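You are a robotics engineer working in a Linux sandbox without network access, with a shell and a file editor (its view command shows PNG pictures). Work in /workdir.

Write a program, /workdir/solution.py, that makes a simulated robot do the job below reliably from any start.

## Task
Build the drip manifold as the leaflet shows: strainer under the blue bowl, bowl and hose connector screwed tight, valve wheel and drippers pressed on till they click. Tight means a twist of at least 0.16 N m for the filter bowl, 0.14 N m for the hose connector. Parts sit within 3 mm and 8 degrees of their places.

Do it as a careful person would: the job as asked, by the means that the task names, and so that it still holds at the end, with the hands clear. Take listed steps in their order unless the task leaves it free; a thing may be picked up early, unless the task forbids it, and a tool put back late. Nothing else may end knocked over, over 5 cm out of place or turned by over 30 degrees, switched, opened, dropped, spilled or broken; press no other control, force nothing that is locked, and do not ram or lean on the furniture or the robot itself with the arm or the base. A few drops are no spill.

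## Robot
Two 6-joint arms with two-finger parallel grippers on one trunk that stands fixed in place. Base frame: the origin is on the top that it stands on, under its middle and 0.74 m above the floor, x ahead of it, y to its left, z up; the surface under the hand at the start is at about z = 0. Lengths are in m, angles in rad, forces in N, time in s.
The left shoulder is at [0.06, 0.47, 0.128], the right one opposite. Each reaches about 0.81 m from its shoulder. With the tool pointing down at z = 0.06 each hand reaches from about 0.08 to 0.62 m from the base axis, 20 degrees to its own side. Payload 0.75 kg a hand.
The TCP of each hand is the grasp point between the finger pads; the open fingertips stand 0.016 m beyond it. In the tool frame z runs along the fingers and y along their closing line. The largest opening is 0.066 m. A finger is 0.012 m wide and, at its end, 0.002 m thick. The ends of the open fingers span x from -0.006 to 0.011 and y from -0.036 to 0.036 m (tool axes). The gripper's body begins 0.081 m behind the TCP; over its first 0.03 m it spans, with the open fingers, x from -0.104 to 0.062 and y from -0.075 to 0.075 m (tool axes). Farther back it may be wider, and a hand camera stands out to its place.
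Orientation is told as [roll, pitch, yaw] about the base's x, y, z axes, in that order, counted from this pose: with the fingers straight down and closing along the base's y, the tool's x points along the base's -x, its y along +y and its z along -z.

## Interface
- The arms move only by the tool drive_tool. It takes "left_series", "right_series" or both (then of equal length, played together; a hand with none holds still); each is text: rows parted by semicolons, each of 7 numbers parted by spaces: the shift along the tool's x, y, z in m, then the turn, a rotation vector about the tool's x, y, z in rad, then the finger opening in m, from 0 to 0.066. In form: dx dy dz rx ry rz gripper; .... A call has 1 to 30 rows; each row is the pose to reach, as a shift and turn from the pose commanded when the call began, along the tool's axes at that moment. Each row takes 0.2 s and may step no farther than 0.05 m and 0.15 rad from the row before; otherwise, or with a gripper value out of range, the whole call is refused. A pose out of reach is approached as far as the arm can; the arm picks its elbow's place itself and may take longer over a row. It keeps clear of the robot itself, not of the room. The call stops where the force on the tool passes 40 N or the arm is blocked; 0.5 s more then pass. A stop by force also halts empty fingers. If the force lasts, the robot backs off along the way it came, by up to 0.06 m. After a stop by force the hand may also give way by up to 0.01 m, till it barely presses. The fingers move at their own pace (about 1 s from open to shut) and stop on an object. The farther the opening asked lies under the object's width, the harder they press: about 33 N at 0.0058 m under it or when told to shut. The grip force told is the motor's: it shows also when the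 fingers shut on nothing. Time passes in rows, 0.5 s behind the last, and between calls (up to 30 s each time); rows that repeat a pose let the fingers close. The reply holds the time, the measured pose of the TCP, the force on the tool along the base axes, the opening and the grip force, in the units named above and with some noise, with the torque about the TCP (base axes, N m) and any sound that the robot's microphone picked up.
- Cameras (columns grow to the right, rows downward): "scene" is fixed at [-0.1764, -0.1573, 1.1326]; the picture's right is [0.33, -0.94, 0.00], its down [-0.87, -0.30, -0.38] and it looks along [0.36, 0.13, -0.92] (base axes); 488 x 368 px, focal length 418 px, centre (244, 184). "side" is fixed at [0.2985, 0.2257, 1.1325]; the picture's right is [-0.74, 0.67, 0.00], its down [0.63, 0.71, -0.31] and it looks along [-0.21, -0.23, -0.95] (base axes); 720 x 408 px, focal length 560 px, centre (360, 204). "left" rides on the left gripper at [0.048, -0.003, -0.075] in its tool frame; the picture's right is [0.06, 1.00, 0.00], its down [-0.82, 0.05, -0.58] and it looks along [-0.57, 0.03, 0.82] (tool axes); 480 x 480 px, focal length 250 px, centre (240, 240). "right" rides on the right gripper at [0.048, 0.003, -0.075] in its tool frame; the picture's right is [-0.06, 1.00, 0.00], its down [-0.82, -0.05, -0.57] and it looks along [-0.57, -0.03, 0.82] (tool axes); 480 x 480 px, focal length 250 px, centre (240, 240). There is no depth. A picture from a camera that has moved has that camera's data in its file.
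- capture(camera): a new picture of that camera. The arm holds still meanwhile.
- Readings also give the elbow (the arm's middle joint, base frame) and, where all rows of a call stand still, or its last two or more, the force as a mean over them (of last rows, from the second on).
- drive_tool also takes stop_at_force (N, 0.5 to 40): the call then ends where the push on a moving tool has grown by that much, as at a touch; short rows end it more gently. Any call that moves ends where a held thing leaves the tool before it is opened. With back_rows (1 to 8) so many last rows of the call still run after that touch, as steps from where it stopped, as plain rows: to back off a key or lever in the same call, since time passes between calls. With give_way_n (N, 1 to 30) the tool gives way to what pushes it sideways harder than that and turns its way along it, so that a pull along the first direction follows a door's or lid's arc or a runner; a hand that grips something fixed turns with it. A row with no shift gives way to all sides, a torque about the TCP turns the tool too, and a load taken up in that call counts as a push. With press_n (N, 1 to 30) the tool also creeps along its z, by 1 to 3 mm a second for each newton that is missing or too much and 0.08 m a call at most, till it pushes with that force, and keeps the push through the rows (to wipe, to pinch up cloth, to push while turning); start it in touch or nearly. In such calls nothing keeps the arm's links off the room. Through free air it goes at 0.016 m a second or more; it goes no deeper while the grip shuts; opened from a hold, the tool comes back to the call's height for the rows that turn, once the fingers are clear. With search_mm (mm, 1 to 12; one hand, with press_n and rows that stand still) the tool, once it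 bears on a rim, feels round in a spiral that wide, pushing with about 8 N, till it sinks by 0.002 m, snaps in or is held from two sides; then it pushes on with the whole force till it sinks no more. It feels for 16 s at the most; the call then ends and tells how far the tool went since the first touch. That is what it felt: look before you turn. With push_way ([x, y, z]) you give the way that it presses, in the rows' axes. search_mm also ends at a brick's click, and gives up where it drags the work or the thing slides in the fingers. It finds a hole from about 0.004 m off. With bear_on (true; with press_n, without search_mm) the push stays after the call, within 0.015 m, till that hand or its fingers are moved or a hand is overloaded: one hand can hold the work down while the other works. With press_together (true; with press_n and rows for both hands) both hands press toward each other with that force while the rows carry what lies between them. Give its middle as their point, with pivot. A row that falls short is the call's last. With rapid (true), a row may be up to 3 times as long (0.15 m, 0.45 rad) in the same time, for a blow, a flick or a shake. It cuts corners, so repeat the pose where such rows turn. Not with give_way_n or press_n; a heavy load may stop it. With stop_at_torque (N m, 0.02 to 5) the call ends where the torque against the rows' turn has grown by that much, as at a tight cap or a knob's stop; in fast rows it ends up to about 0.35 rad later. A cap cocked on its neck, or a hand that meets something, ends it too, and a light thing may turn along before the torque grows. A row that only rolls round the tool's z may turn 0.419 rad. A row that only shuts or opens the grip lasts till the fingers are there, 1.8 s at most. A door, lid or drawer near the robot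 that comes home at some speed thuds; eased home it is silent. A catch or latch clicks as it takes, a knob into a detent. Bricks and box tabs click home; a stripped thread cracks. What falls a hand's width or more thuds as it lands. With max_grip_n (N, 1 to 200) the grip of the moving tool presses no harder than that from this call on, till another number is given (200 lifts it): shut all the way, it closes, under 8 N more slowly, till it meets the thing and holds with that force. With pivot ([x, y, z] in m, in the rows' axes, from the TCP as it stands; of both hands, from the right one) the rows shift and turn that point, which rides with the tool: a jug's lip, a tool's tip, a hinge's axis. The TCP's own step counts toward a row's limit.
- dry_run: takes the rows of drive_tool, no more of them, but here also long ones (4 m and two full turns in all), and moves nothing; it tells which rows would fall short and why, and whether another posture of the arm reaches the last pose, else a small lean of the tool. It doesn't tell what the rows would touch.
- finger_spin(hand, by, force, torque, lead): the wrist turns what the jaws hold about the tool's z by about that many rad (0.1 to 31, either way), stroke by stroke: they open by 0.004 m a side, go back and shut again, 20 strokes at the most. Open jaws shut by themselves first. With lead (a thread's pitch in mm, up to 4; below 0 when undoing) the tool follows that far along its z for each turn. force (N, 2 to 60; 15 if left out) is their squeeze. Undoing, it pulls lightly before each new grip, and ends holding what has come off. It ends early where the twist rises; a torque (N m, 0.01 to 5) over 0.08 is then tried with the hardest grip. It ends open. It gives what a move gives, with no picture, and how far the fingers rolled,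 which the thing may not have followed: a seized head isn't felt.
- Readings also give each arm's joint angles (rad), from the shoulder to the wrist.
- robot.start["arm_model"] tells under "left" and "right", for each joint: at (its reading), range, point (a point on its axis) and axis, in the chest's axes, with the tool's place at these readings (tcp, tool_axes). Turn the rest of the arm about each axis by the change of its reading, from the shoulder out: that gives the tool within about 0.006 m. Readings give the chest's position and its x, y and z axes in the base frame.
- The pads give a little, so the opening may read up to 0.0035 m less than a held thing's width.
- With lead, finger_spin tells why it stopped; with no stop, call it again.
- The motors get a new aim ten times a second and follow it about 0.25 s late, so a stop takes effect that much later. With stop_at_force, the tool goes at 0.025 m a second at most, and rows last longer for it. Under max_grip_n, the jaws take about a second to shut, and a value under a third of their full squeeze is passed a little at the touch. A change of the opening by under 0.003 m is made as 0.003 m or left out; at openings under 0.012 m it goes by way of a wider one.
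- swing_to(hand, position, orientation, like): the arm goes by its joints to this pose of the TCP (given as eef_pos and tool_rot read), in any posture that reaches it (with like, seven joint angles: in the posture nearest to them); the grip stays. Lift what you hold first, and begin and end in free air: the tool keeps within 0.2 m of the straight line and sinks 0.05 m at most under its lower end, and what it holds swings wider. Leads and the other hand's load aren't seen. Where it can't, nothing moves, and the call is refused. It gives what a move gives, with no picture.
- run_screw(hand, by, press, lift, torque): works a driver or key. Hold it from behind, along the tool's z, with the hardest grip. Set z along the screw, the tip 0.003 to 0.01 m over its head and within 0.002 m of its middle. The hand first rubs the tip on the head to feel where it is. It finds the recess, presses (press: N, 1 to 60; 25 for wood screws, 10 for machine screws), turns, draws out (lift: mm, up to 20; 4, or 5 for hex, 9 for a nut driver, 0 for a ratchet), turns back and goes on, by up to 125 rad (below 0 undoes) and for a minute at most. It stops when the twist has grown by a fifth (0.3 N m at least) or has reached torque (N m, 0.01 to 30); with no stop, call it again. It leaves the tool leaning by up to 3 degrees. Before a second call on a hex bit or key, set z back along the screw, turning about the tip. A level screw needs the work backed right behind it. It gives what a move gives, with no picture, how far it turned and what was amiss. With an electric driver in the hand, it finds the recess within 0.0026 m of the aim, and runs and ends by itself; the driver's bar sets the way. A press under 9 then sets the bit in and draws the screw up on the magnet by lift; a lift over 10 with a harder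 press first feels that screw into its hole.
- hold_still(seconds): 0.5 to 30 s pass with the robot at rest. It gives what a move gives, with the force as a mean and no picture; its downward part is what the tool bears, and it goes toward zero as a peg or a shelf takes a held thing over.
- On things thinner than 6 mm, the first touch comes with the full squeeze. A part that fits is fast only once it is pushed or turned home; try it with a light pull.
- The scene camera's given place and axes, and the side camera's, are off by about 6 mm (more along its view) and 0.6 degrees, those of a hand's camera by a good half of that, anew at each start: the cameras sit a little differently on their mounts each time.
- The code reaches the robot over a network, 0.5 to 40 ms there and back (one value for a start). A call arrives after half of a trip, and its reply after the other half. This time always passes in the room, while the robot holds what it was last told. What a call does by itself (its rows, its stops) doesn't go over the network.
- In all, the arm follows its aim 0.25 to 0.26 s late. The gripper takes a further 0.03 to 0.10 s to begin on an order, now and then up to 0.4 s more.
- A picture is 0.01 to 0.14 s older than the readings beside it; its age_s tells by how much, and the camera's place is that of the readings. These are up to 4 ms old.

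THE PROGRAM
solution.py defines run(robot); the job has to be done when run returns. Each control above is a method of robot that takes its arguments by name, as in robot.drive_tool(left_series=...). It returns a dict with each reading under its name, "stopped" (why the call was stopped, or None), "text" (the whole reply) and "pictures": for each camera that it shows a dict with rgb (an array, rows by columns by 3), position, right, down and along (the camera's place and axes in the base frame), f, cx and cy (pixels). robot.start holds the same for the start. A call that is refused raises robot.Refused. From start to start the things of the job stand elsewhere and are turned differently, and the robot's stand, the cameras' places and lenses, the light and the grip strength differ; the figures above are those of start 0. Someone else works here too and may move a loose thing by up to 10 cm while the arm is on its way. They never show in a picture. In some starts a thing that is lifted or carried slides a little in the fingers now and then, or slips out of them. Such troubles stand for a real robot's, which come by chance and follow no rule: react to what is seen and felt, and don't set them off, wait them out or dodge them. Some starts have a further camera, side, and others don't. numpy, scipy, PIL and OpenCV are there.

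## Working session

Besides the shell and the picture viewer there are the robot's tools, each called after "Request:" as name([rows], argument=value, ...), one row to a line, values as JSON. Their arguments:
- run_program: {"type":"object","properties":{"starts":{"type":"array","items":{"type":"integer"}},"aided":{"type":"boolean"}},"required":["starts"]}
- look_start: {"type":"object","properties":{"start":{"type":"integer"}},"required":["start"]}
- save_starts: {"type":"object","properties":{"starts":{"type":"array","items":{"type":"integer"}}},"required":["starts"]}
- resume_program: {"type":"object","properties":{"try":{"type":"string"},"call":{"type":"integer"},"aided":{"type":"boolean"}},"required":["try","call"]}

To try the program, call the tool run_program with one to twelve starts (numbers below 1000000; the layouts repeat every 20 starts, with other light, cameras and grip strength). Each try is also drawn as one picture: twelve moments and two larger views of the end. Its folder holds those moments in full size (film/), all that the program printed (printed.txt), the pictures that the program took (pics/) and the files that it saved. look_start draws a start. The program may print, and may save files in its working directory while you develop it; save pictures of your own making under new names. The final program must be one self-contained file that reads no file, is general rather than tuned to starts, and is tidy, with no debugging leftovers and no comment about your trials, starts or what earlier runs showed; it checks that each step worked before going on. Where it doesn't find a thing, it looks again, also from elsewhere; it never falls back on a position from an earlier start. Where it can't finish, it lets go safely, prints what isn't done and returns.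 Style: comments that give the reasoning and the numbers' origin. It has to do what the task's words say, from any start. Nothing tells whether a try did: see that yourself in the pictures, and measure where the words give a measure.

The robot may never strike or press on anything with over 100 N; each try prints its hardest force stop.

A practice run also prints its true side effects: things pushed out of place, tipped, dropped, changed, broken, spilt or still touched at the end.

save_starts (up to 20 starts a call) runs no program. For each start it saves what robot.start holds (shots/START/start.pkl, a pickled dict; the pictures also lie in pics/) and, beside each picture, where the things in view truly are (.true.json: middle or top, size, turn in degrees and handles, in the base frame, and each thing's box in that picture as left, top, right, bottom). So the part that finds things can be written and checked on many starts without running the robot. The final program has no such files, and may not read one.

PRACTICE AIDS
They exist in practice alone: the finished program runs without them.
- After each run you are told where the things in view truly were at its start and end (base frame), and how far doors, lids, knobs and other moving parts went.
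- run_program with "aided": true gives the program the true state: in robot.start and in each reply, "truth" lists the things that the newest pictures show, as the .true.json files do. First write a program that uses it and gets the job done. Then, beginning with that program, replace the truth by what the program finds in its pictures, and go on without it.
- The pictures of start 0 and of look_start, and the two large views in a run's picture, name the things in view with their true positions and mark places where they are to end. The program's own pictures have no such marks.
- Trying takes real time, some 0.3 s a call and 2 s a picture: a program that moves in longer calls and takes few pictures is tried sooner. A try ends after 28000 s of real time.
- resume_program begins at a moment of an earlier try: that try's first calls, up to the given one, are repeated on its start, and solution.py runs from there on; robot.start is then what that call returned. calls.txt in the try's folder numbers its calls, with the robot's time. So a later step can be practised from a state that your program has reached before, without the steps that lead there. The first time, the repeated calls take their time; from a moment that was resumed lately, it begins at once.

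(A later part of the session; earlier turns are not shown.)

View /workdir/view/a.png

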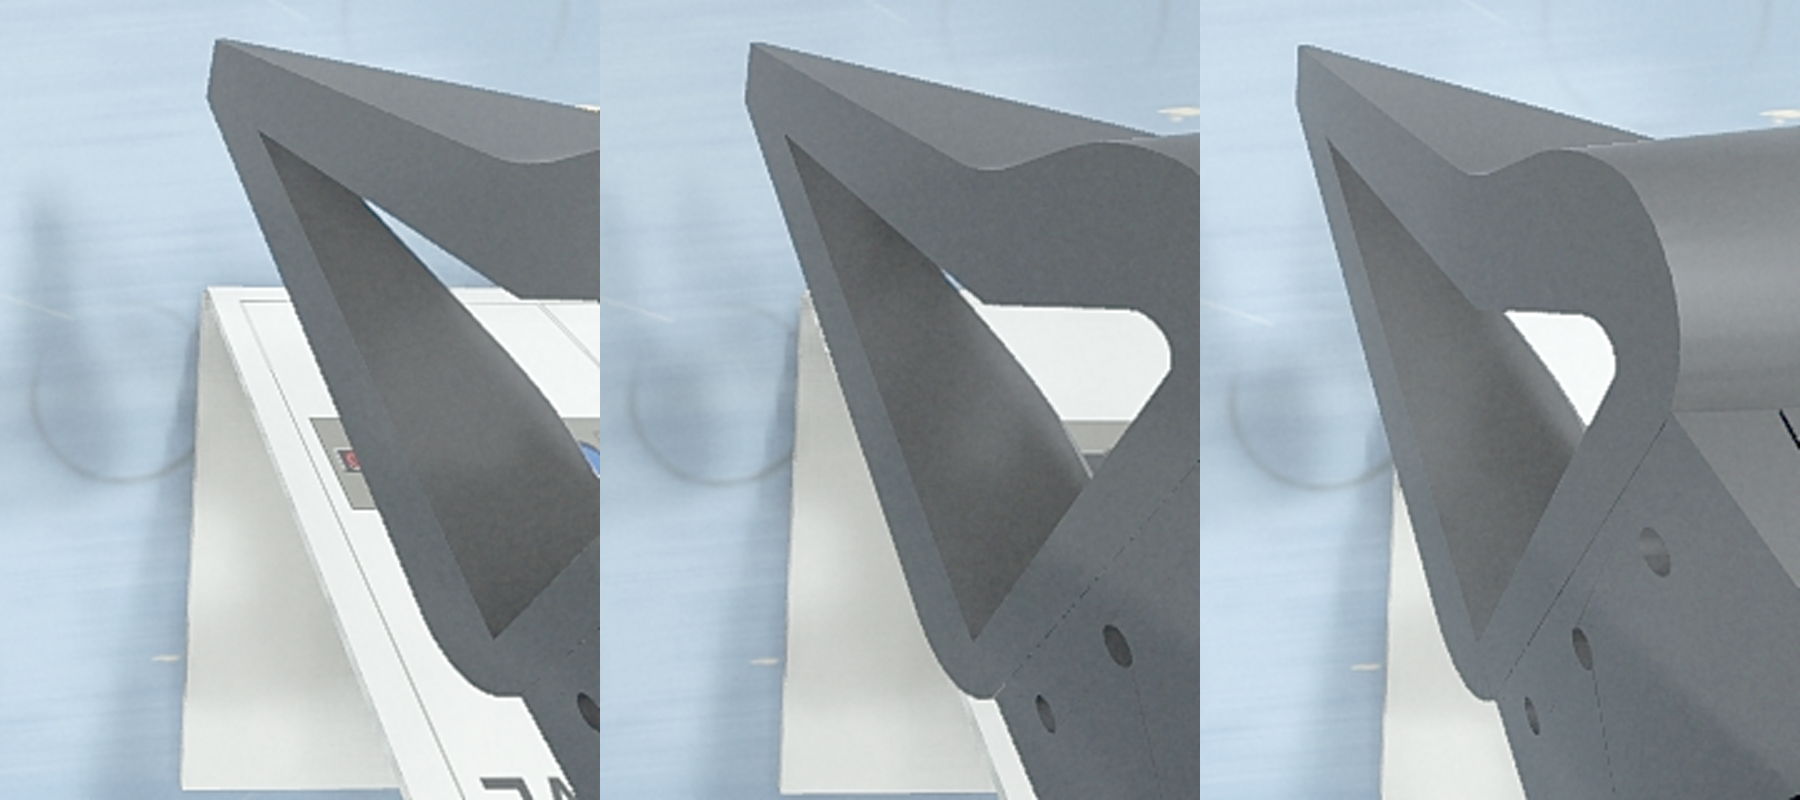

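```bash
cd /workdir; ls; ls exp runs src; wc -l exp/*.py; cat exp/base.py; cat exp/kin.py
```

```text
exp
mont.py
pics
runs
shots
solution.py
src
start0
tools_leaf.py
view
exp:
V.pkl
V2.pkl
V3.pkl
base.py
calman.py
calman2.py
calman3.py
e1.py
e2.py
e3.py
gr.py
init0.pkl
kin.py
ov0.py
rect.py
vis.py

runs:
002_start37
003_start0
004_start0
005_start0

src:
   60 exp/base.py
   39 exp/calman.py
   37 exp/calman2.py
   50 exp/calman3.py
   21 exp/e1.py
   21 exp/e2.py
   15 exp/e3.py
   19 exp/gr.py
   22 exp/kin.py
   41 exp/ov0.py
   21 exp/rect.py
  143 exp/vis.py
  489 total
import numpy as np, cv2, pickle, time, os, sys
from scipy.spatial.transform import Rotation as Rot
R_DOWN = np.diag([-1., 1., -1.])
def rot_from_rpy(rpy): return Rot.from_euler('xyz', rpy).as_matrix() @ R_DOWN
def rpy_from_rot(R): return Rot.from_matrix(R @ R_DOWN.T).as_euler('xyz')
class Rec:
    def __init__(s, robot):
        s.r = robot; s.log = [('start', {}, robot.start)]; s.last = robot.start
    def call(s, name, **kw):
        t = time.time()
        try:
            o = getattr(s.r, name)(**kw)
        except s.r.Refused as e:
            print('REFUSED', name, e); return None
        s.log.append((name, kw, o))
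        if 'left_eef_pos' in o: s.last = o
        o['real'] = time.time() - t
        return o
    def pose(s, h):
        return np.array(s.last[h + '_eef_pos']), rot_from_rpy(s.last[h + '_tool_rot'])
    def move(s, h, p=None, R=None, grip=None, speed=0.03, hold=0, **kw):
        p0, R0 = s.pose(h)
        p = p0 if p is None else np.array(p, float); R = R0 if R is None else R
        return s.rel(h, p - p0, Rot.from_matrix(R0.T @ R).as_rotvec(), grip, speed, hold, **kw)
    def rel(s, h, d, w=(0, 0, 0), grip=None, speed=0.03, hold=0, **kw):
        p0, R0 = s.pose(h)
        d = R0.T @ np.array(d, float); w = np.array(w, float)
        if grip is not None: s.__dict__['g' + h] = grip
        g = s.__dict__.get('g' + h, 0.066)
        n = int(max(1, np.ceil(np.linalg.norm(d) / speed), np.ceil(np.linalg.norm(w) / 0.14)))
        rows = [np.r_[d * k / n, w * k / n, g] for k in list(range(1, n + 1)) + [n] * hold]
        return s.call('drive_tool', **{h + '_series': ';'.join(' '.join(f'{v:.5f}' for v in r) for r in rows)}, **kw)
    def show(s, h, tag=''):
        o = s.last
        print(tag, 't=%.1f' % o['clock'], o[h + '_eef_pos'], o[h + '_tool_rot'], 'F', o[h + '_wrist_force'], 'M', o[h + '_moment'], 'w', o[h + '_width'], o[h + '_gripper_force'], o.get('stopped'), list(o.get('pictures', {})), 'real %.1f' % o.get('real', 0))
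    def save(s):
        pickle.dump(s.log, open('log.pkl', 'wb'))
def down(yaw): return rot_from_rpy([0, 0, yaw])
class Abs(Rec):
    """tracks the commanded pose"""
    def swing(s, h, p, R):
        o = s.call('swing_to', hand=h, position=[float(v) for v in p], orientation=[float(v) for v in rpy_from_rot(R)])
        s.__dict__['c' + h] = (np.array(p, float), R)
        if o: o['cmd'] = (np.array(p, float), R)
        return o
    def cmd(s, h): return s.__dict__['c' + h]
    def go(s, h, p=None, R=None, grip=None, speed=0.03, hold=0, **kw):
        p0, R0 = s.cmd(h)
        p = p0 if p is None else np.array(p, float); R = R0 if R is None else R
        d = R0.T @ (p - p0); w = Rot.from_matrix(R0.T @ R).as_rotvec()
        if grip is not None: s.__dict__['g' + h] = grip
        g = s.__dict__.get('g' + h, 0.066)
        n = int(max(1, np.ceil(np.linalg.norm(d) / speed), np.ceil(np.linalg.norm(w) / 0.14)))
        rows = [np.r_[d * k / n, w * k / n, g] for k in list(range(1, n + 1)) + [n] * hold]
        o = s.call('drive_tool', **{h + '_series': ';'.join(' '.join(f'{v:.6f}' for v in r) for r in rows)}, **kw)
        if o:
            s.__dict__['c' + h] = (p, R); o['cmd'] = (p, R)
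            if 'now the measured one' in o['text']: s.__dict__['c' + h] = s.pose(h)
        return o
def tilted(yaw, t): return down(yaw) @ Rot.from_rotvec([0, t, 0]).as_matrix()
import numpy as np
from scipy.spatial.transform import Rotation as Rot
J=[0,1,3,4,5,6]
class Kin:
    def __init__(s,m):
        s.at=np.array(m['at'])[J]; s.pt=np.array(m['point'])[J]+[0,0,0.128]; s.ax=np.array(m['axis'])[J]
        s.ax/=np.linalg.norm(s.ax,axis=1)[:,None]
        s.tcp=np.array(m['tcp'])+[0,0,0.128]; s.R=Rot.from_matrix(np.array(m['tool_axes']).T).as_matrix()
    def fk(s,q):
        R=np.eye(3); t=np.zeros(3); P=[];A=[]
        for j in range(6):
            P.append(R@s.pt[j]+t); A.append(R@s.ax[j])
            Rj=Rot.from_rotvec(s.ax[j]*(q[j]-s.at[j])).as_matrix()
            t=t+R@(s.pt[j]-Rj@s.pt[j]); R=R@Rj
        p=R@s.tcp+t; P=np.array(P);A=np.array(A)
        return p,R@s.R,np.vstack([np.cross(A,p-P).T,A.T])
    def ik(s,p,R,q):
        q=np.array(q,float)
        for _ in range(20):
            p0,R0,Jm=s.fk(q)
            q+=np.linalg.solve(Jm,np.r_[p-p0,Rot.from_matrix(R@R0.T).as_rotvec()])
        return q
```

```bash
cd /workdir; cat exp/vis.py; cat exp/calman.py; cat exp/calman3.py
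```

```text
import numpy as np, cv2
from scipy.spatial.transform import Rotation as Rot
PAL = dict(bench=(120,155,195), slab=(165,165,160), black=(48,50,56), valve=(140,150,163), brass=(175,145,45), barb=(130,140,155),
           steel=(200,203,208), wood=(230,200,140), yellow=(215,175,40), mesh=(115,115,125), blue=(35,85,190), orange=(220,110,35),
           white=(225,225,225), red=(190,35,35), green=(35,140,65), finger=(30,30,32), hole=(15,15,15))
NAMES = list(PAL); MAT = {n: i for i, n in enumerate(NAMES)}
LOGPAL = np.log(np.array(list(PAL.values()), float) + 20)
def unit(v): return v / np.linalg.norm(v, axis=-1, keepdims=True)
class View:
    def __init__(s, pic):
        s.rgb = pic['rgb']; s.f = pic['f']; s.c = np.array([pic['cx'], pic['cy']]) - 0.5
        s.R = Rot.from_matrix(np.stack([pic['right'], pic['down'], pic['along']], 1)).as_matrix(); s.t = np.array(pic['position'], float)
        s.R0, s.t0 = s.R.copy(), s.t.copy()
        s.log = np.log(cv2.GaussianBlur(s.rgb.astype(np.float32), (0, 0), 0.6) + 20)
        s.img = cv2.GaussianBlur(s.rgb.astype(np.float32), (0, 0), 0.6)
        s.mask = None
    def proj(s, X):
        Y = (X - s.t) @ s.R
        return s.c + s.f * Y[..., :2] / np.maximum(Y[..., 2:], 1e-3)
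    def rays(s, uv):
        return unit(np.concatenate([(uv - s.c) / s.f, np.ones(uv.shape[:-1] + (1,))], -1) @ s.R.T)
def lathe(origin, axis, profile, owner=0):
    """profile rows: z0, r0, z1, r1, material"""
    return [np.r_[origin, axis, z0, r0, z1, r1, MAT[m], owner] for z0, r0, z1, r1, m in profile]
def cast(o, d, F, B, floor=True):
    """nearest hit of rays: distance, material, owner"""
    F = np.asarray(F).reshape(-1, 12); n = len(d)
    T = [np.where(d[:, 2] < -1e-6, -o[2] / np.minimum(d[:, 2], -1e-6), 9.)[:, None] if floor else np.full((n, 1), 9.)]; M = [MAT['bench']]; W = [-1]
    with np.errstate(all='ignore'):
        if len(F):
            q = o - F[:, :3]; A = F[:, 3:6]; z0, r0, z1, r1 = F[:, 6:10].T
            oz = (q * A).sum(1); dz = d @ A.T; qd = d @ q.T
            k = (r1 - r0) / (z1 - z0); rr = r0 + k * (oz - z0)
            a0 = 1 - dz * dz; b0 = qd - oz * dz; c0 = (q * q).sum(1) - oz * oz
            a = a0 - (k * dz) ** 2; b = b0 - rr * k * dz; c = c0 - rr * rr
            t = (-b - np.sqrt(b * b - a * c)) / a; z = oz + t * dz
            best = np.where((z >= z0) & (z <= z1) & (t > 0), t, 99.)
            for zc, rc in ((z0, r0), (z1, r1)):
                t = (zc - oz) / dz
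                best = np.where((t > 0) & (t < best) & ((a0 * t + 2 * b0) * t + c0 <= rc * rc), t, best)
            T.append(best); M += list(F[:, 10]); W += list(F[:, 11])
        for R, c, h, m, w in B:
            q = (o - c) @ R; e = d @ R
            t1 = (-h - q) / e; t2 = (h - q) / e
            lo = np.minimum(t1, t2).max(1); hi = np.maximum(t1, t2).min(1)
            T.append(np.where((lo < hi) & (lo > 0), lo, 99.)[:, None]); M.append(MAT[m]); W.append(w)
    T = np.hstack(T); i = T.argmin(1)
    return T[np.arange(n), i], np.array(M, int)[i], np.array(W, int)[i]
def curves(o, F, B, step=0.002):
    """candidate edge points: position, tangent, owner"""
    X, Tn, W, I = [], [], [], []
    last = None
    for idx, f in enumerate(F):
        O, A, (z0, r0, z1, r1) = f[:3], f[3:6], f[6:10]
        q = o - O; oz = q @ A; e1 = q - oz * A; dist = np.linalg.norm(e1) + 1e-9; e1 = e1 / dist; e2 = np.cross(A, e1)
        for z, r in ((z0, r0), (z1, r1)):
            key = (*O, z, r)
            if key == last: continue
            last = key
            n = max(16, int(2 * np.pi * r / step + 0.37)); a = (np.arange(n) + 0.5) * 2 * np.pi / n
            c, s = np.cos(a)[:, None], np.sin(a)[:, None]
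            X.append(O + z * A + r * (c * e1 + s * e2)); Tn.append(c * e2 - s * e1); W += [f[11]] * n; I += [idx] * n
        k = (r1 - r0) / (z1 - z0); c = np.clip((r0 + k * (oz - z0)) / dist, -1, 1)
        n = int((z1 - z0) / step / 1.5 + 0.87); u = ((np.arange(n) + 0.5) / max(n, 1))[:, None]
        for sg in (-1, 1):
            e = c * e1 + sg * np.sqrt(1 - c * c) * e2
            X.append(O + (z0 + u * (z1 - z0)) * A + (r0 + u * (r1 - r0)) * e); Tn.append(np.tile(unit(A + k * e), (n, 1))); W += [f[11]] * n; I += [idx] * n
    for idx, (R, c, h, m, w) in enumerate(B):
        for ax in range(3):
            n = int(2 * h[ax] / step / 2 + 0.37); u = (np.arange(n) + 0.5) / max(n, 1) * 2 - 1
            for s1 in (-1, 1):
                for s2 in (-1, 1):
                    P = np.empty((n, 3)); P[:, ax] = u; P[:, (ax + 1) % 3] = s1; P[:, (ax + 2) % 3] = s2
                    X.append(c + (P * h) @ R.T); Tn.append(np.tile(R[:, ax], (n, 1))); W += [w] * n; I += [100 + idx] * n
    return np.vstack(X), np.vstack(Tn), np.array(W, int), np.array(I)
def edges(v, F, B, owners=None, step=0.002):
    X, T, W, I = curves(v.t, F, B, step)
    uv = v.proj(X); tg = unit(v.proj(X + 1e-4 * T) - uv + 1e-12); nr = np.stack([-tg[:, 1], tg[:, 0]], 1)
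    H, Wd = v.rgb.shape[:2]
    ok = ((X - v.t) @ v.R[:, 2] > 0.02) & (uv > 3).all(1) & (uv < [Wd - 4, H - 4]).all(1)
    if owners is not None: ok &= np.isin(W, owners)
    i = np.flatnonzero(ok)
    if v.mask is not None: i = i[~v.mask[uv[i, 1].round().astype(int), uv[i, 0].round().astype(int)]]
    n = len(i); offs = np.array([-0.15, 0.15, -2.0, 2.0])
    t, m, w = cast(v.t, v.rays((uv[i] + offs[:, None, None] * nr[i]).reshape(-1, 2)), F, B)
    t = t.reshape(4, n); m = m.reshape(4, n); d = np.linalg.norm(X[i] - v.t, axis=1)
    keep = (m[0] != m[1]) & (m[0] == m[2]) & (m[1] == m[3]) & (np.abs(t[:2].min(0) - d) < 0.004)
    i = i[keep]
    return dict(i=i, X=X[i], uv=uv[i], n=nr[i], a=m[0][keep], b=m[1][keep], own=W[i], prim=I[i])
def measure(v, E, reach):
    """offset of the best matching edge along each normal, and its strength"""
    s = np.arange(-reach - 2, reach + 2.01, 0.5); n = E['n']; tg = np.stack([n[:, 1], -n[:, 0]], 1)
    prof = 0
    for k in (-1, 0, 1):
        P = (E['uv'][:, None] + s[None, :, None] * n[:, None] + k * tg[:, None]).astype(np.float32)
        prof = prof + cv2.remap(v.img, P[..., 0], P[..., 1], cv2.INTER_LINEAR, borderMode=cv2.BORDER_REPLICATE) / 3
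    c = LOGPAL[E['b']] - LOGPAL[E['a']]
    mean = c.mean(1, keepdims=True); chroma = c - mean
    # brightness counts little where the colours differ: shading and shadows change it
    w = chroma + mean * np.where(np.linalg.norm(chroma, axis=1, keepdims=True) > 0.25, 0.1, 1)
    w = w / (w * c).sum(1, keepdims=True)
    lg = np.log(prof + 20)
    g = ((lg[:, 4:] - lg[:, :-4]) * w[:, None]).sum(2); s2 = s[2:-2]
    peak = np.zeros_like(g, bool); peak[:, 1:-1] = (g[:, 1:-1] >= g[:, :-2]) & (g[:, 1:-1] > g[:, 2:])
    score = np.where(peak, np.minimum(g, 0.8) * np.exp(-0.5 * (s2 / (reach * 0.8)) ** 2), 0)
    j = np.clip(score.argmax(1), 1, len(s2) - 2); r = np.arange(len(j))
    strength = np.where(score[r, j] > 0, g[r, j], 0)
    # the edge lies where the colour is half way between those on its two sides
    idx = np.clip(j[:, None] + 2 + np.arange(-4, 5), 0, len(s) - 1)
    loc = prof[r[:, None], idx]; d = loc[:, -1] - loc[:, 0]
    frac = ((loc - loc[:, :1]) * d[:, None]).sum(2) / np.maximum((d * d).sum(1), 1)[:, None]
    gl = np.maximum(np.diff(frac, axis=1), 0) ** 2
    off = s2[j] + (gl * (np.arange(8) - 3.5) * 0.5).sum(1) / np.maximum(gl.sum(1), 1e-9)
    return off, strength
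def cam_jac(v, X, n):
    """d(offset along n)/d(camera turn about its centre, camera shift), base axes"""
    Y = (X - v.t) @ v.R
    g = v.f / Y[:, 2:] * np.c_[n, -(n * Y[:, :2]).sum(1) / Y[:, 2]] @ v.R.T
    return np.hstack([-np.cross(X - v.t, g), -g])
def fit_cam(v, F, B, reaches=(10, 6, 3, 2), sig=(0.05, 0.01), owners=None):
    Rp, tp = v.R.copy(), v.t.copy()
    P = np.diag(np.r_[[sig[0] ** -2] * 3, [sig[1] ** -2] * 3])
    for reach in reaches:
        E = edges(v, F, B, owners); off, st = measure(v, E, reach)
        ok = st > 0.15; Jm = cam_jac(v, E['X'], E['n'])[ok]; r = off[ok]
        x0 = np.r_[Rot.from_matrix(v.R @ Rp.T).as_rotvec(), v.t - tp]; x = np.zeros(6)
        for sc in np.geomspace(reach * 0.7, max(0.5, reach * 0.2), 8):
            w = 1 / (1 + ((r - Jm @ x) / sc) ** 2) ** 2 / 4
            H = Jm.T @ (w[:, None] * Jm) + P
            x = np.linalg.solve(H, Jm.T @ (w * r) - P @ x0)
        v.R = Rot.from_rotvec(x[:3]).as_matrix() @ v.R; v.t = v.t + x[3:]
    res = r - Jm @ x
    return dict(n=len(off), good=(np.abs(res) < 1).sum(), rms=np.sqrt(np.mean(res[np.abs(res) < 1.5] ** 2)), cov=np.linalg.inv(H))
def draw(v, E, off=None, st=None, k=2, gamma=0.7):
    im = cv2.resize(((v.rgb / 255.) ** gamma * 255).astype(np.uint8), None, fx=k, fy=k, interpolation=cv2.INTER_CUBIC)
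    for j, p in enumerate(E['uv']):
        col = (0, 255, 0) if off is None or (abs(off[j]) < 1 and st[j] > 0.15) else (255, 0, 0)
        cv2.circle(im, tuple(((p + 0.5) * k * 16 - 8).astype(int)), 16, col, -1, cv2.LINE_AA, 4)
    return im
def crude_mask(v):
    m = np.zeros((480, 480), np.uint8)
    cv2.fillPoly(m, [np.array([[0,215],[150,168],[172,175],[172,215],[95,450],[40,480],[0,480]]), np.array([[480,205],[325,165],[310,170],[308,210],[400,450],[450,480],[480,480]])], 1)
    return m > 0
import sys; sys.path.insert(0,'/workdir/exp')
from vis import *
import pickle
np.set_printoptions(suppress=True,linewidth=200,precision=2)
P0=dict(zs=.021,L=.18,Wd=.05,zp=.036,rp=.0125,up=.172,ub=.033,db=.041,zc=.052,rc=.007,zb=.061,rb=.003,uv=-.022,rv=.016,zv=.056,zt=.068,rt=.004,
        uf=-.086,rf=.023,zf=.062,rn=.018,zn=.076,ui=-.149,ri=.0145,zi=.066,rj=.0125,zj=.08,u0=-.124,u1=.094,wc=.005,rk=.0135,vt=.032,rf0=.019,zf0=.026)
def model(p,R=np.eye(3),t=np.zeros(3)):
    p=type('P',(),p); Z=R[:,2]; at=lambda u: t+R[:,0]*u
    F=lathe(t+Z*p.zp,R[:,0],[(p.ui,p.rp,p.up-.002,p.rp,'black'),(p.up-.002,p.rp,p.up,p.rp-.002,'black')])
    for u in (p.u0,p.u1): F+=lathe(t+Z*p.zp,R[:,0],[(u-p.wc,p.rk,u+p.wc,p.rk,'steel')])
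    for k in range(4): F+=lathe(at(p.ub+k*p.db),Z,[(p.zp,p.rc,p.zc,p.rc,'black'),(p.zc,p.rb,p.zb-.0007,p.rb,'barb'),(p.zb-.0007,p.rb,p.zb,p.rb-.0007,'barb')])
    F+=lathe(at(p.uv),Z,[(p.zs,p.rv,p.zv,p.rv,'valve'),(p.zv,p.rt,p.zt-.0008,p.rt,'brass'),(p.zt-.0008,p.rt,p.zt,p.rt-.0008,'brass')])
    F+=lathe(at(p.uf),Z,[(p.zs,p.rf0,p.zf0,p.rf0,'black'),(p.zf0,p.rf,p.zf,p.rf,'black'),(p.zf,p.rn,p.zn-.001,p.rn,'black'),(p.zn-.001,p.rn,p.zn,p.rn-.001,'black')])
    F+=lathe(at(p.ui),Z,[(p.zs,p.ri,p.zi,p.ri,'black'),(p.zi,p.rj,p.zj-.001,p.rj,'black'),(p.zj-.001,p.rj,p.zj,p.rj-.001,'black')])
    B=[(R,t+Z*p.zs/2,np.array([p.L,p.Wd,p.zs/2]),'slab',0)]
    for u in (p.u0,p.u1): B.append((R,at(u)+Z*(p.zs+.0005),np.array([p.wc,p.vt,.0005]),'steel',0))
    return np.array(F),B
if __name__=='__main__':
    Rm=Rot.from_euler('z',-98,degrees=True).as_matrix(); tm=np.array([0.16,-0.173,0])
    V=[]
    for run in ('003','004'):
        L=pickle.load(open(f'/workdir/runs/{run}_start0/log.pkl','rb'))
        for i,(n,k,o) in enumerate(L):
            if n=='capture' and k['camera']=='right':
                v=View(o['pictures']['right']); v.mask=crude_mask(v); v.tag=(run,i); V.append(v)
    F,B=model(P0,Rm,tm)
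    for v in V:
        best=None; R0,t0=v.R.copy(),v.t.copy()
        for a in ([0.015,0.03,-0.015],[0.03,0.05,-0.015],[0.0,0.015,0],[0.015,0.055,-0.02]):
            v.R=Rot.from_rotvec(a).as_matrix()@R0; v.t=t0+[0.002,-0.003,-0.004]
            r=fit_cam(v,F,B,(14,10,6,3,2))
            if best is None or r['good']>best[0]['good']: best=(r,v.R,v.t)
        r,v.R,v.t=best
        print(v.tag,v.t0.round(3),np.degrees(Rot.from_matrix(v.R@v.R0.T).as_rotvec()),(v.t-v.t0)*1000,r['n'],r['good'],round(r['rms'],2))
    pickle.dump(V,open('/workdir/exp/V.pkl','wb'))
    ims=[]
    for v in [V[i] for i in (1,3,4,5,7,-8)]:
        E=edges(v,F,B); ims.append(draw(v,E,*measure(v,E,2))[:640,160:800])
    cv2.imwrite('/workdir/view/a.png',np.vstack([np.hstack(ims[:3]),np.hstack(ims[3:])])[...,::-1])
import sys; sys.path.insert(0,'/workdir/exp')
from calman import *
p,V=pickle.load(open('/workdir/exp/V2.pkl','rb'))
Rm=Rot.from_euler('z',-98,degrees=True).as_matrix(); tm=np.array([0.16,-0.173,0])
for v in V:
    v.Rp=v.R.copy(); v.tp=v.t.copy()
p.update(zc=.055,rc=.007,rj=.0125,zj=.074,rf0=.015,zf0=.028,up=.171,L=.1795,zv=.058,zt=.071)
F,B=model(p,Rm,tm)
L=pickle.load(open('/workdir/runs/003_start0/log.pkl','rb'))
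rng=np.random.default_rng(0)
for i,(n,k,o) in enumerate(L):
    if n=='capture' and k['camera']=='left':
        v=View(o['pictures']['left']); v.mask=crude_mask(v); v.tag=('L',i); best=None
        for a in range(25):
            v.R=Rot.from_rotvec(rng.normal(0,.03,3)).as_matrix()@v.R0; v.t=v.t0.copy()
            r=fit_cam(v,F,B,(14,10,6,3,2),sig=(0.05,0.005))
            if best is None or r['good']>best[0]['good']: best=(r,v.R,v.t)
        r,v.R,v.t=best; v.Rp=v.R.copy(); v.tp=v.t.copy(); V.append(v); print(r['n'],r['good'])
keys=[k for k in p if k not in ('L','rc','rf0')]; K=len(keys)
for it,reach in enumerate([5,5,4,4,3,3,2,2,2,2]):
    F,B=model(p,Rm,tm); Ms=[model({**p,k:p[k]+1e-7},Rm,tm) for k in keys]
    rows=[];rs=[];prims=[]
    for j,v in enumerate(V):
        E=edges(v,F,B); off,st=measure(v,E,reach); ok=st>0.15
        Jc=cam_jac(v,E['X'],E['n']); g=-Jc[:,3:]
        Jm=np.zeros((len(off),K+6*len(V))); Jm[:,K+6*j:K+6*j+6]=Jc
        for a,(F2,B2) in enumerate(Ms):
            Jm[:,a]=((curves(v.t,F2,B2)[0][E['i']]-E['X'])*g).sum(1)/1e-7
        rows.append(Jm[ok]); rs.append(off[ok]); prims.append(np.c_[E['prim'],E['a'],E['b']][ok])
    Jm=np.vstack(rows); r=np.concatenate(rs); x=np.zeros(Jm.shape[1])
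    sr,st_=(0.0005,0.0002) if it<0 else (0.01,0.003)
    Pd=np.r_[np.full(K,1/0.002**2),np.tile([sr**-2]*3+[st_**-2]*3,len(V))]
    x0=np.r_[np.zeros(K),np.concatenate([np.r_[Rot.from_matrix(v.R@v.Rp.T).as_rotvec(),v.t-v.tp] for v in V])]
    for sc in np.geomspace(reach,max(0.5,reach*.3),6):
        w=1/(1+((r-Jm@x)/sc)**2)**2/4
        x=np.linalg.solve(Jm.T@(w[:,None]*Jm)+np.diag(Pd),Jm.T@(w*r)-Pd*x0)
    for a,k in enumerate(keys): p[k]+=x[a]
    for j,v in enumerate(V):
        e=x[K+6*j:K+6*j+6]; v.R=Rot.from_rotvec(e[:3]).as_matrix()@v.R; v.t=v.t+e[3:]
    res=r-Jm@x
    print(it,len(r),(abs(res)<1).mean().round(3),np.median(abs(res)).round(3))
print({k:round(float(x)*1000,2) for k,x in p.items()})
for v in V: print(v.tag,v.t0.round(3),np.degrees(Rot.from_matrix(v.R@v.R0.T).as_rotvec()),(v.t-v.t0)*1000)
pickle.dump((p,V),open('/workdir/exp/V3.pkl','wb'))
F,B=model(p,Rm,tm); ims=[]
for v in [V[i] for i in (1,3,16,6)]:
    E=edges(v,F,B); ims.append(draw(v,E,*measure(v,E,2))[:640,160:800])
for v in [V[-3],V[-2]]:
    E=edges(v,F,B); ims.append(draw(v,E,*measure(v,E,2),k=3)[800:1440,360:1000])
cv2.imwrite('/workdir/view/a.png',np.vstack([np.hstack(ims[:3]),np.hstack(ims[3:])])[...,::-1])
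```

View /workdir/start0/pics/000_scene.png

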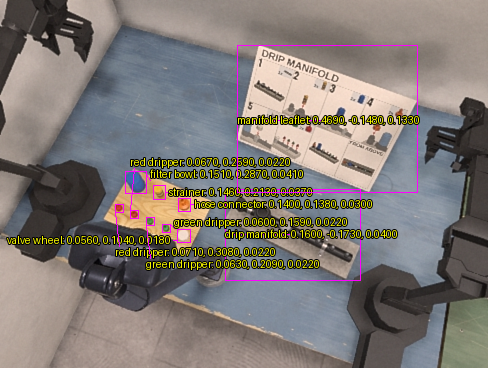

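```bash
cd /workdir; cat exp/e3.py; ls runs/005_start0/pics; python3 -c "
import pickle
L=pickle.load(open('runs/005_start0/log.pkl','rb'))
s=L[0][2]
print(s.keys())
import json
for t in s['truth'] if isinstance(s['truth'],list) else s['truth'].items(): print(t)
"; cat mont.py
```

```text
def run(robot):
    r = Abs(robot)
    try:
        for h,p in (('right',[0.3,-0.42,0.12]),('left',[0.33,0.38,0.14])):
            r.swing(h, p, tilted(0,0.5)); r.show(h)
            for g in (0.066,0.046,0.03,0.018,0.0,0.066):
                r.go(h,grip=g,hold=3); r.show(h,g); r.call('capture', camera=h)
        h='left'
        r.go(h,[0.2,0.25,0.16],tilted(-1.0,0.5))
        for p, y, t in (([0.15,0.26,0.12],-1.2,0.55),([0.146,0.213,0.1],-1.3,0.5),([0.14,0.138,0.08],-1.4,0.4),([0.14,0.2,0.1],-1.4,0.1),([0.07,0.12,0.06],-1.4,0.2),([0.06,0.16,0.06],-1.57,0.3),
                  ([0.065,0.23,0.07],-1.57,0.5),([0.07,0.29,0.07],-1.57,0.6),([0.08,0.2,0.1],-0.5,0.0),([0.07,0.15,0.09],0.2,0.0),([0.1,0.17,0.11],0.9,0.0),([0.13,0.1,0.1],1.4,0.0),([0.15,0.12,0.1],1.4,-0.3),([0.17,0.18,0.12],2.4,0)):
            r.go(h, p, tilted(y,t)); r.show(h, p); print(r.last['left_elbow'],r.last['left_joint angles'])
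            r.call('capture', camera=h)
    finally:
        r.save()
000_left.json
000_left.png
000_right.json
000_right.png
000_scene.json
000_scene.png
000_side.json
000_side.png
003_right.json
003_right.png
005_right.json
005_right.png
008_right.json
008_right.png
010_right.json
010_right.png
012_right.json
012_right.png
015_right.json
015_right.png
018_left.json
018_left.png
020_left.json
020_left.png
023_left.json
023_left.png
025_left.json
025_left.png
027_left.json
027_left.png
030_left.json
030_left.png
033_left.json
033_left.png
035_left.json
035_left.png
038_left.json
038_left.png
040_left.json
040_left.png
042_left.json
042_left.png
044_left.json
044_left.png
046_left.json
046_left.png
049_left.json
049_left.png
051_left.json
051_left.png
053_left.json
053_left.png
056_left.json
056_left.png
058_left.json
058_left.png
060_left.json
060_left.png
062_left.json
062_left.png
dict_keys(['stopped', 'text', 'clock', 'left_eef_pos', 'left_tool_rot', 'left_wrist_force', 'left_moment', 'left_width', 'left_gripper_force', 'left_joint angles', 'left_elbow', 'right_eef_pos', 'right_tool_rot', 'right_wrist_force', 'right_moment', 'right_width', 'right_gripper_force', 'right_joint angles', 'right_elbow', 'chest position', 'chest axes', 'truth', 'pictures', 'arm_model'])
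{'name': 'drip manifold', 'centre': [0.16, -0.173, 0.04], 'size': [0.36, 0.1, 0.08], 'yaw': -98.0, 'tilt': 0, 'foot_top_z': [0.0, 0.08]}
{'name': 'strainer', 'centre': [0.146, 0.213, 0.037], 'size': [0.022, 0.022, 0.056], 'yaw': 86.0, 'tilt': 0, 'foot_top_z': [0.009, 0.065]}
{'name': 'filter bowl', 'centre': [0.151, 0.287, 0.041], 'size': [0.046, 0.046, 0.064], 'yaw': 86.0, 'tilt': 0, 'foot_top_z': [0.009, 0.073]}
{'name': 'hose connector', 'centre': [0.14, 0.138, 0.03], 'size': [0.034, 0.034, 0.042], 'yaw': 86.0, 'tilt': 0, 'foot_top_z': [0.009, 0.051]}
{'name': 'valve wheel', 'centre': [0.056, 0.104, 0.018], 'size': [0.032, 0.032, 0.018], 'yaw': 86.0, 'tilt': 0, 'foot_top_z': [0.009, 0.027]}
{'name': 'red dripper', 'centre': [0.071, 0.308, 0.022], 'size': [0.02, 0.02, 0.025], 'yaw': 86.0, 'tilt': 0, 'foot_top_z': [0.009, 0.034]}
{'name': 'green dripper', 'centre': [0.063, 0.209, 0.022], 'size': [0.02, 0.02, 0.025], 'yaw': 86.0, 'tilt': 0, 'foot_top_z': [0.009, 0.034]}
{'name': 'green dripper', 'centre': [0.06, 0.159, 0.022], 'size': [0.02, 0.02, 0.025], 'yaw': 86.0, 'tilt': 0, 'foot_top_z': [0.009, 0.034]}
{'name': 'red dripper', 'centre': [0.067, 0.259, 0.022], 'size': [0.02, 0.02, 0.025], 'yaw': 86.0, 'tilt': 0, 'foot_top_z': [0.009, 0.034]}
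{'name': 'manifold leaflet', 'centre': [0.469, -0.148, 0.133], 'size': [0.42, 0.193, 0.265], 'yaw': -95.0, 'tilt': 0, 'foot_top_z': [0.0, 0.265]}
{'name': 'scrap tray', 'centre': [0.23, -0.717, 0.013], 'size': [0.095, 0.13, 0.025], 'yaw': -89.0, 'tilt': 0, 'foot_top_z': [0.0, 0.025]}
import sys,cv2,numpy as np
# usage: mont.py out cols scale files...
out,cols,sc=sys.argv[1],int(sys.argv[2]),float(sys.argv[3])
ims=[]
for f in sys.argv[4:]:
    im=cv2.imread(f); im=cv2.resize(im,None,fx=sc,fy=sc,interpolation=cv2.INTER_CUBIC if sc>1 else cv2.INTER_AREA)
    cv2.putText(im,f.split('/')[-1][:-4],(5,15),0,0.5,(0,255,255),1); ims.append(im)
H=max(i.shape[0] for i in ims);W=max(i.shape[1] for i in ims)
rows=-(-len(ims)//cols)
g=np.zeros((rows*H,cols*W,3),np.uint8)
for k,i in enumerate(ims): g[k//cols*H:k//cols*H+i.shape[0],k%cols*W:k%cols*W+i.shape[1]]=i
cv2.imwrite(out,g)
```

```bash
cd /workdir; P=runs/005_start0/pics; python3 mont.py view/a.png 3 1.2 $P/033_left.png $P/035_left.png $P/038_left.png $P/042_left.png $P/044_left.png $P/049_left.png
```

```text
(no output)
```

View /workdir/view/a.png

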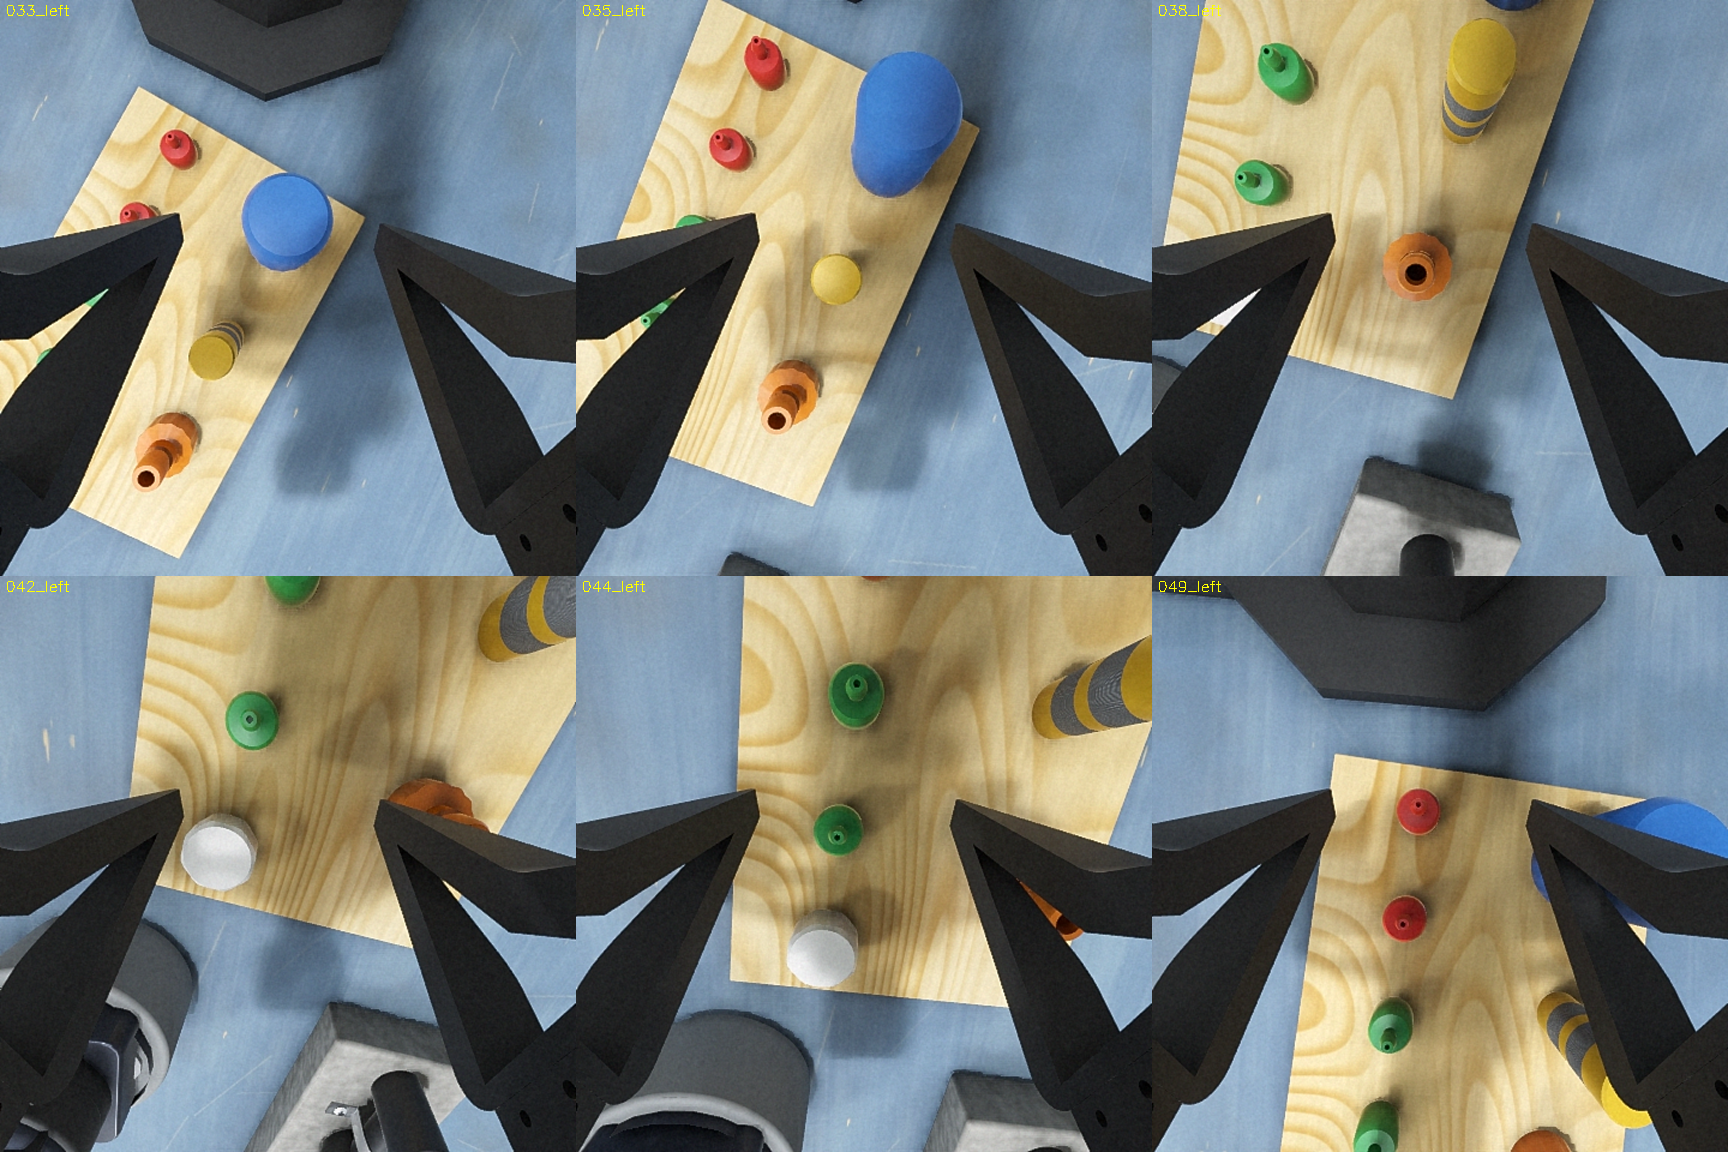

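```bash
cd /workdir; P=runs/005_start0/pics; python3 mont.py view/a.png 3 1.2 $P/040_left.png $P/051_left.png $P/053_left.png $P/056_left.png $P/058_left.png $P/062_left.png
```

```text
(no output)
```

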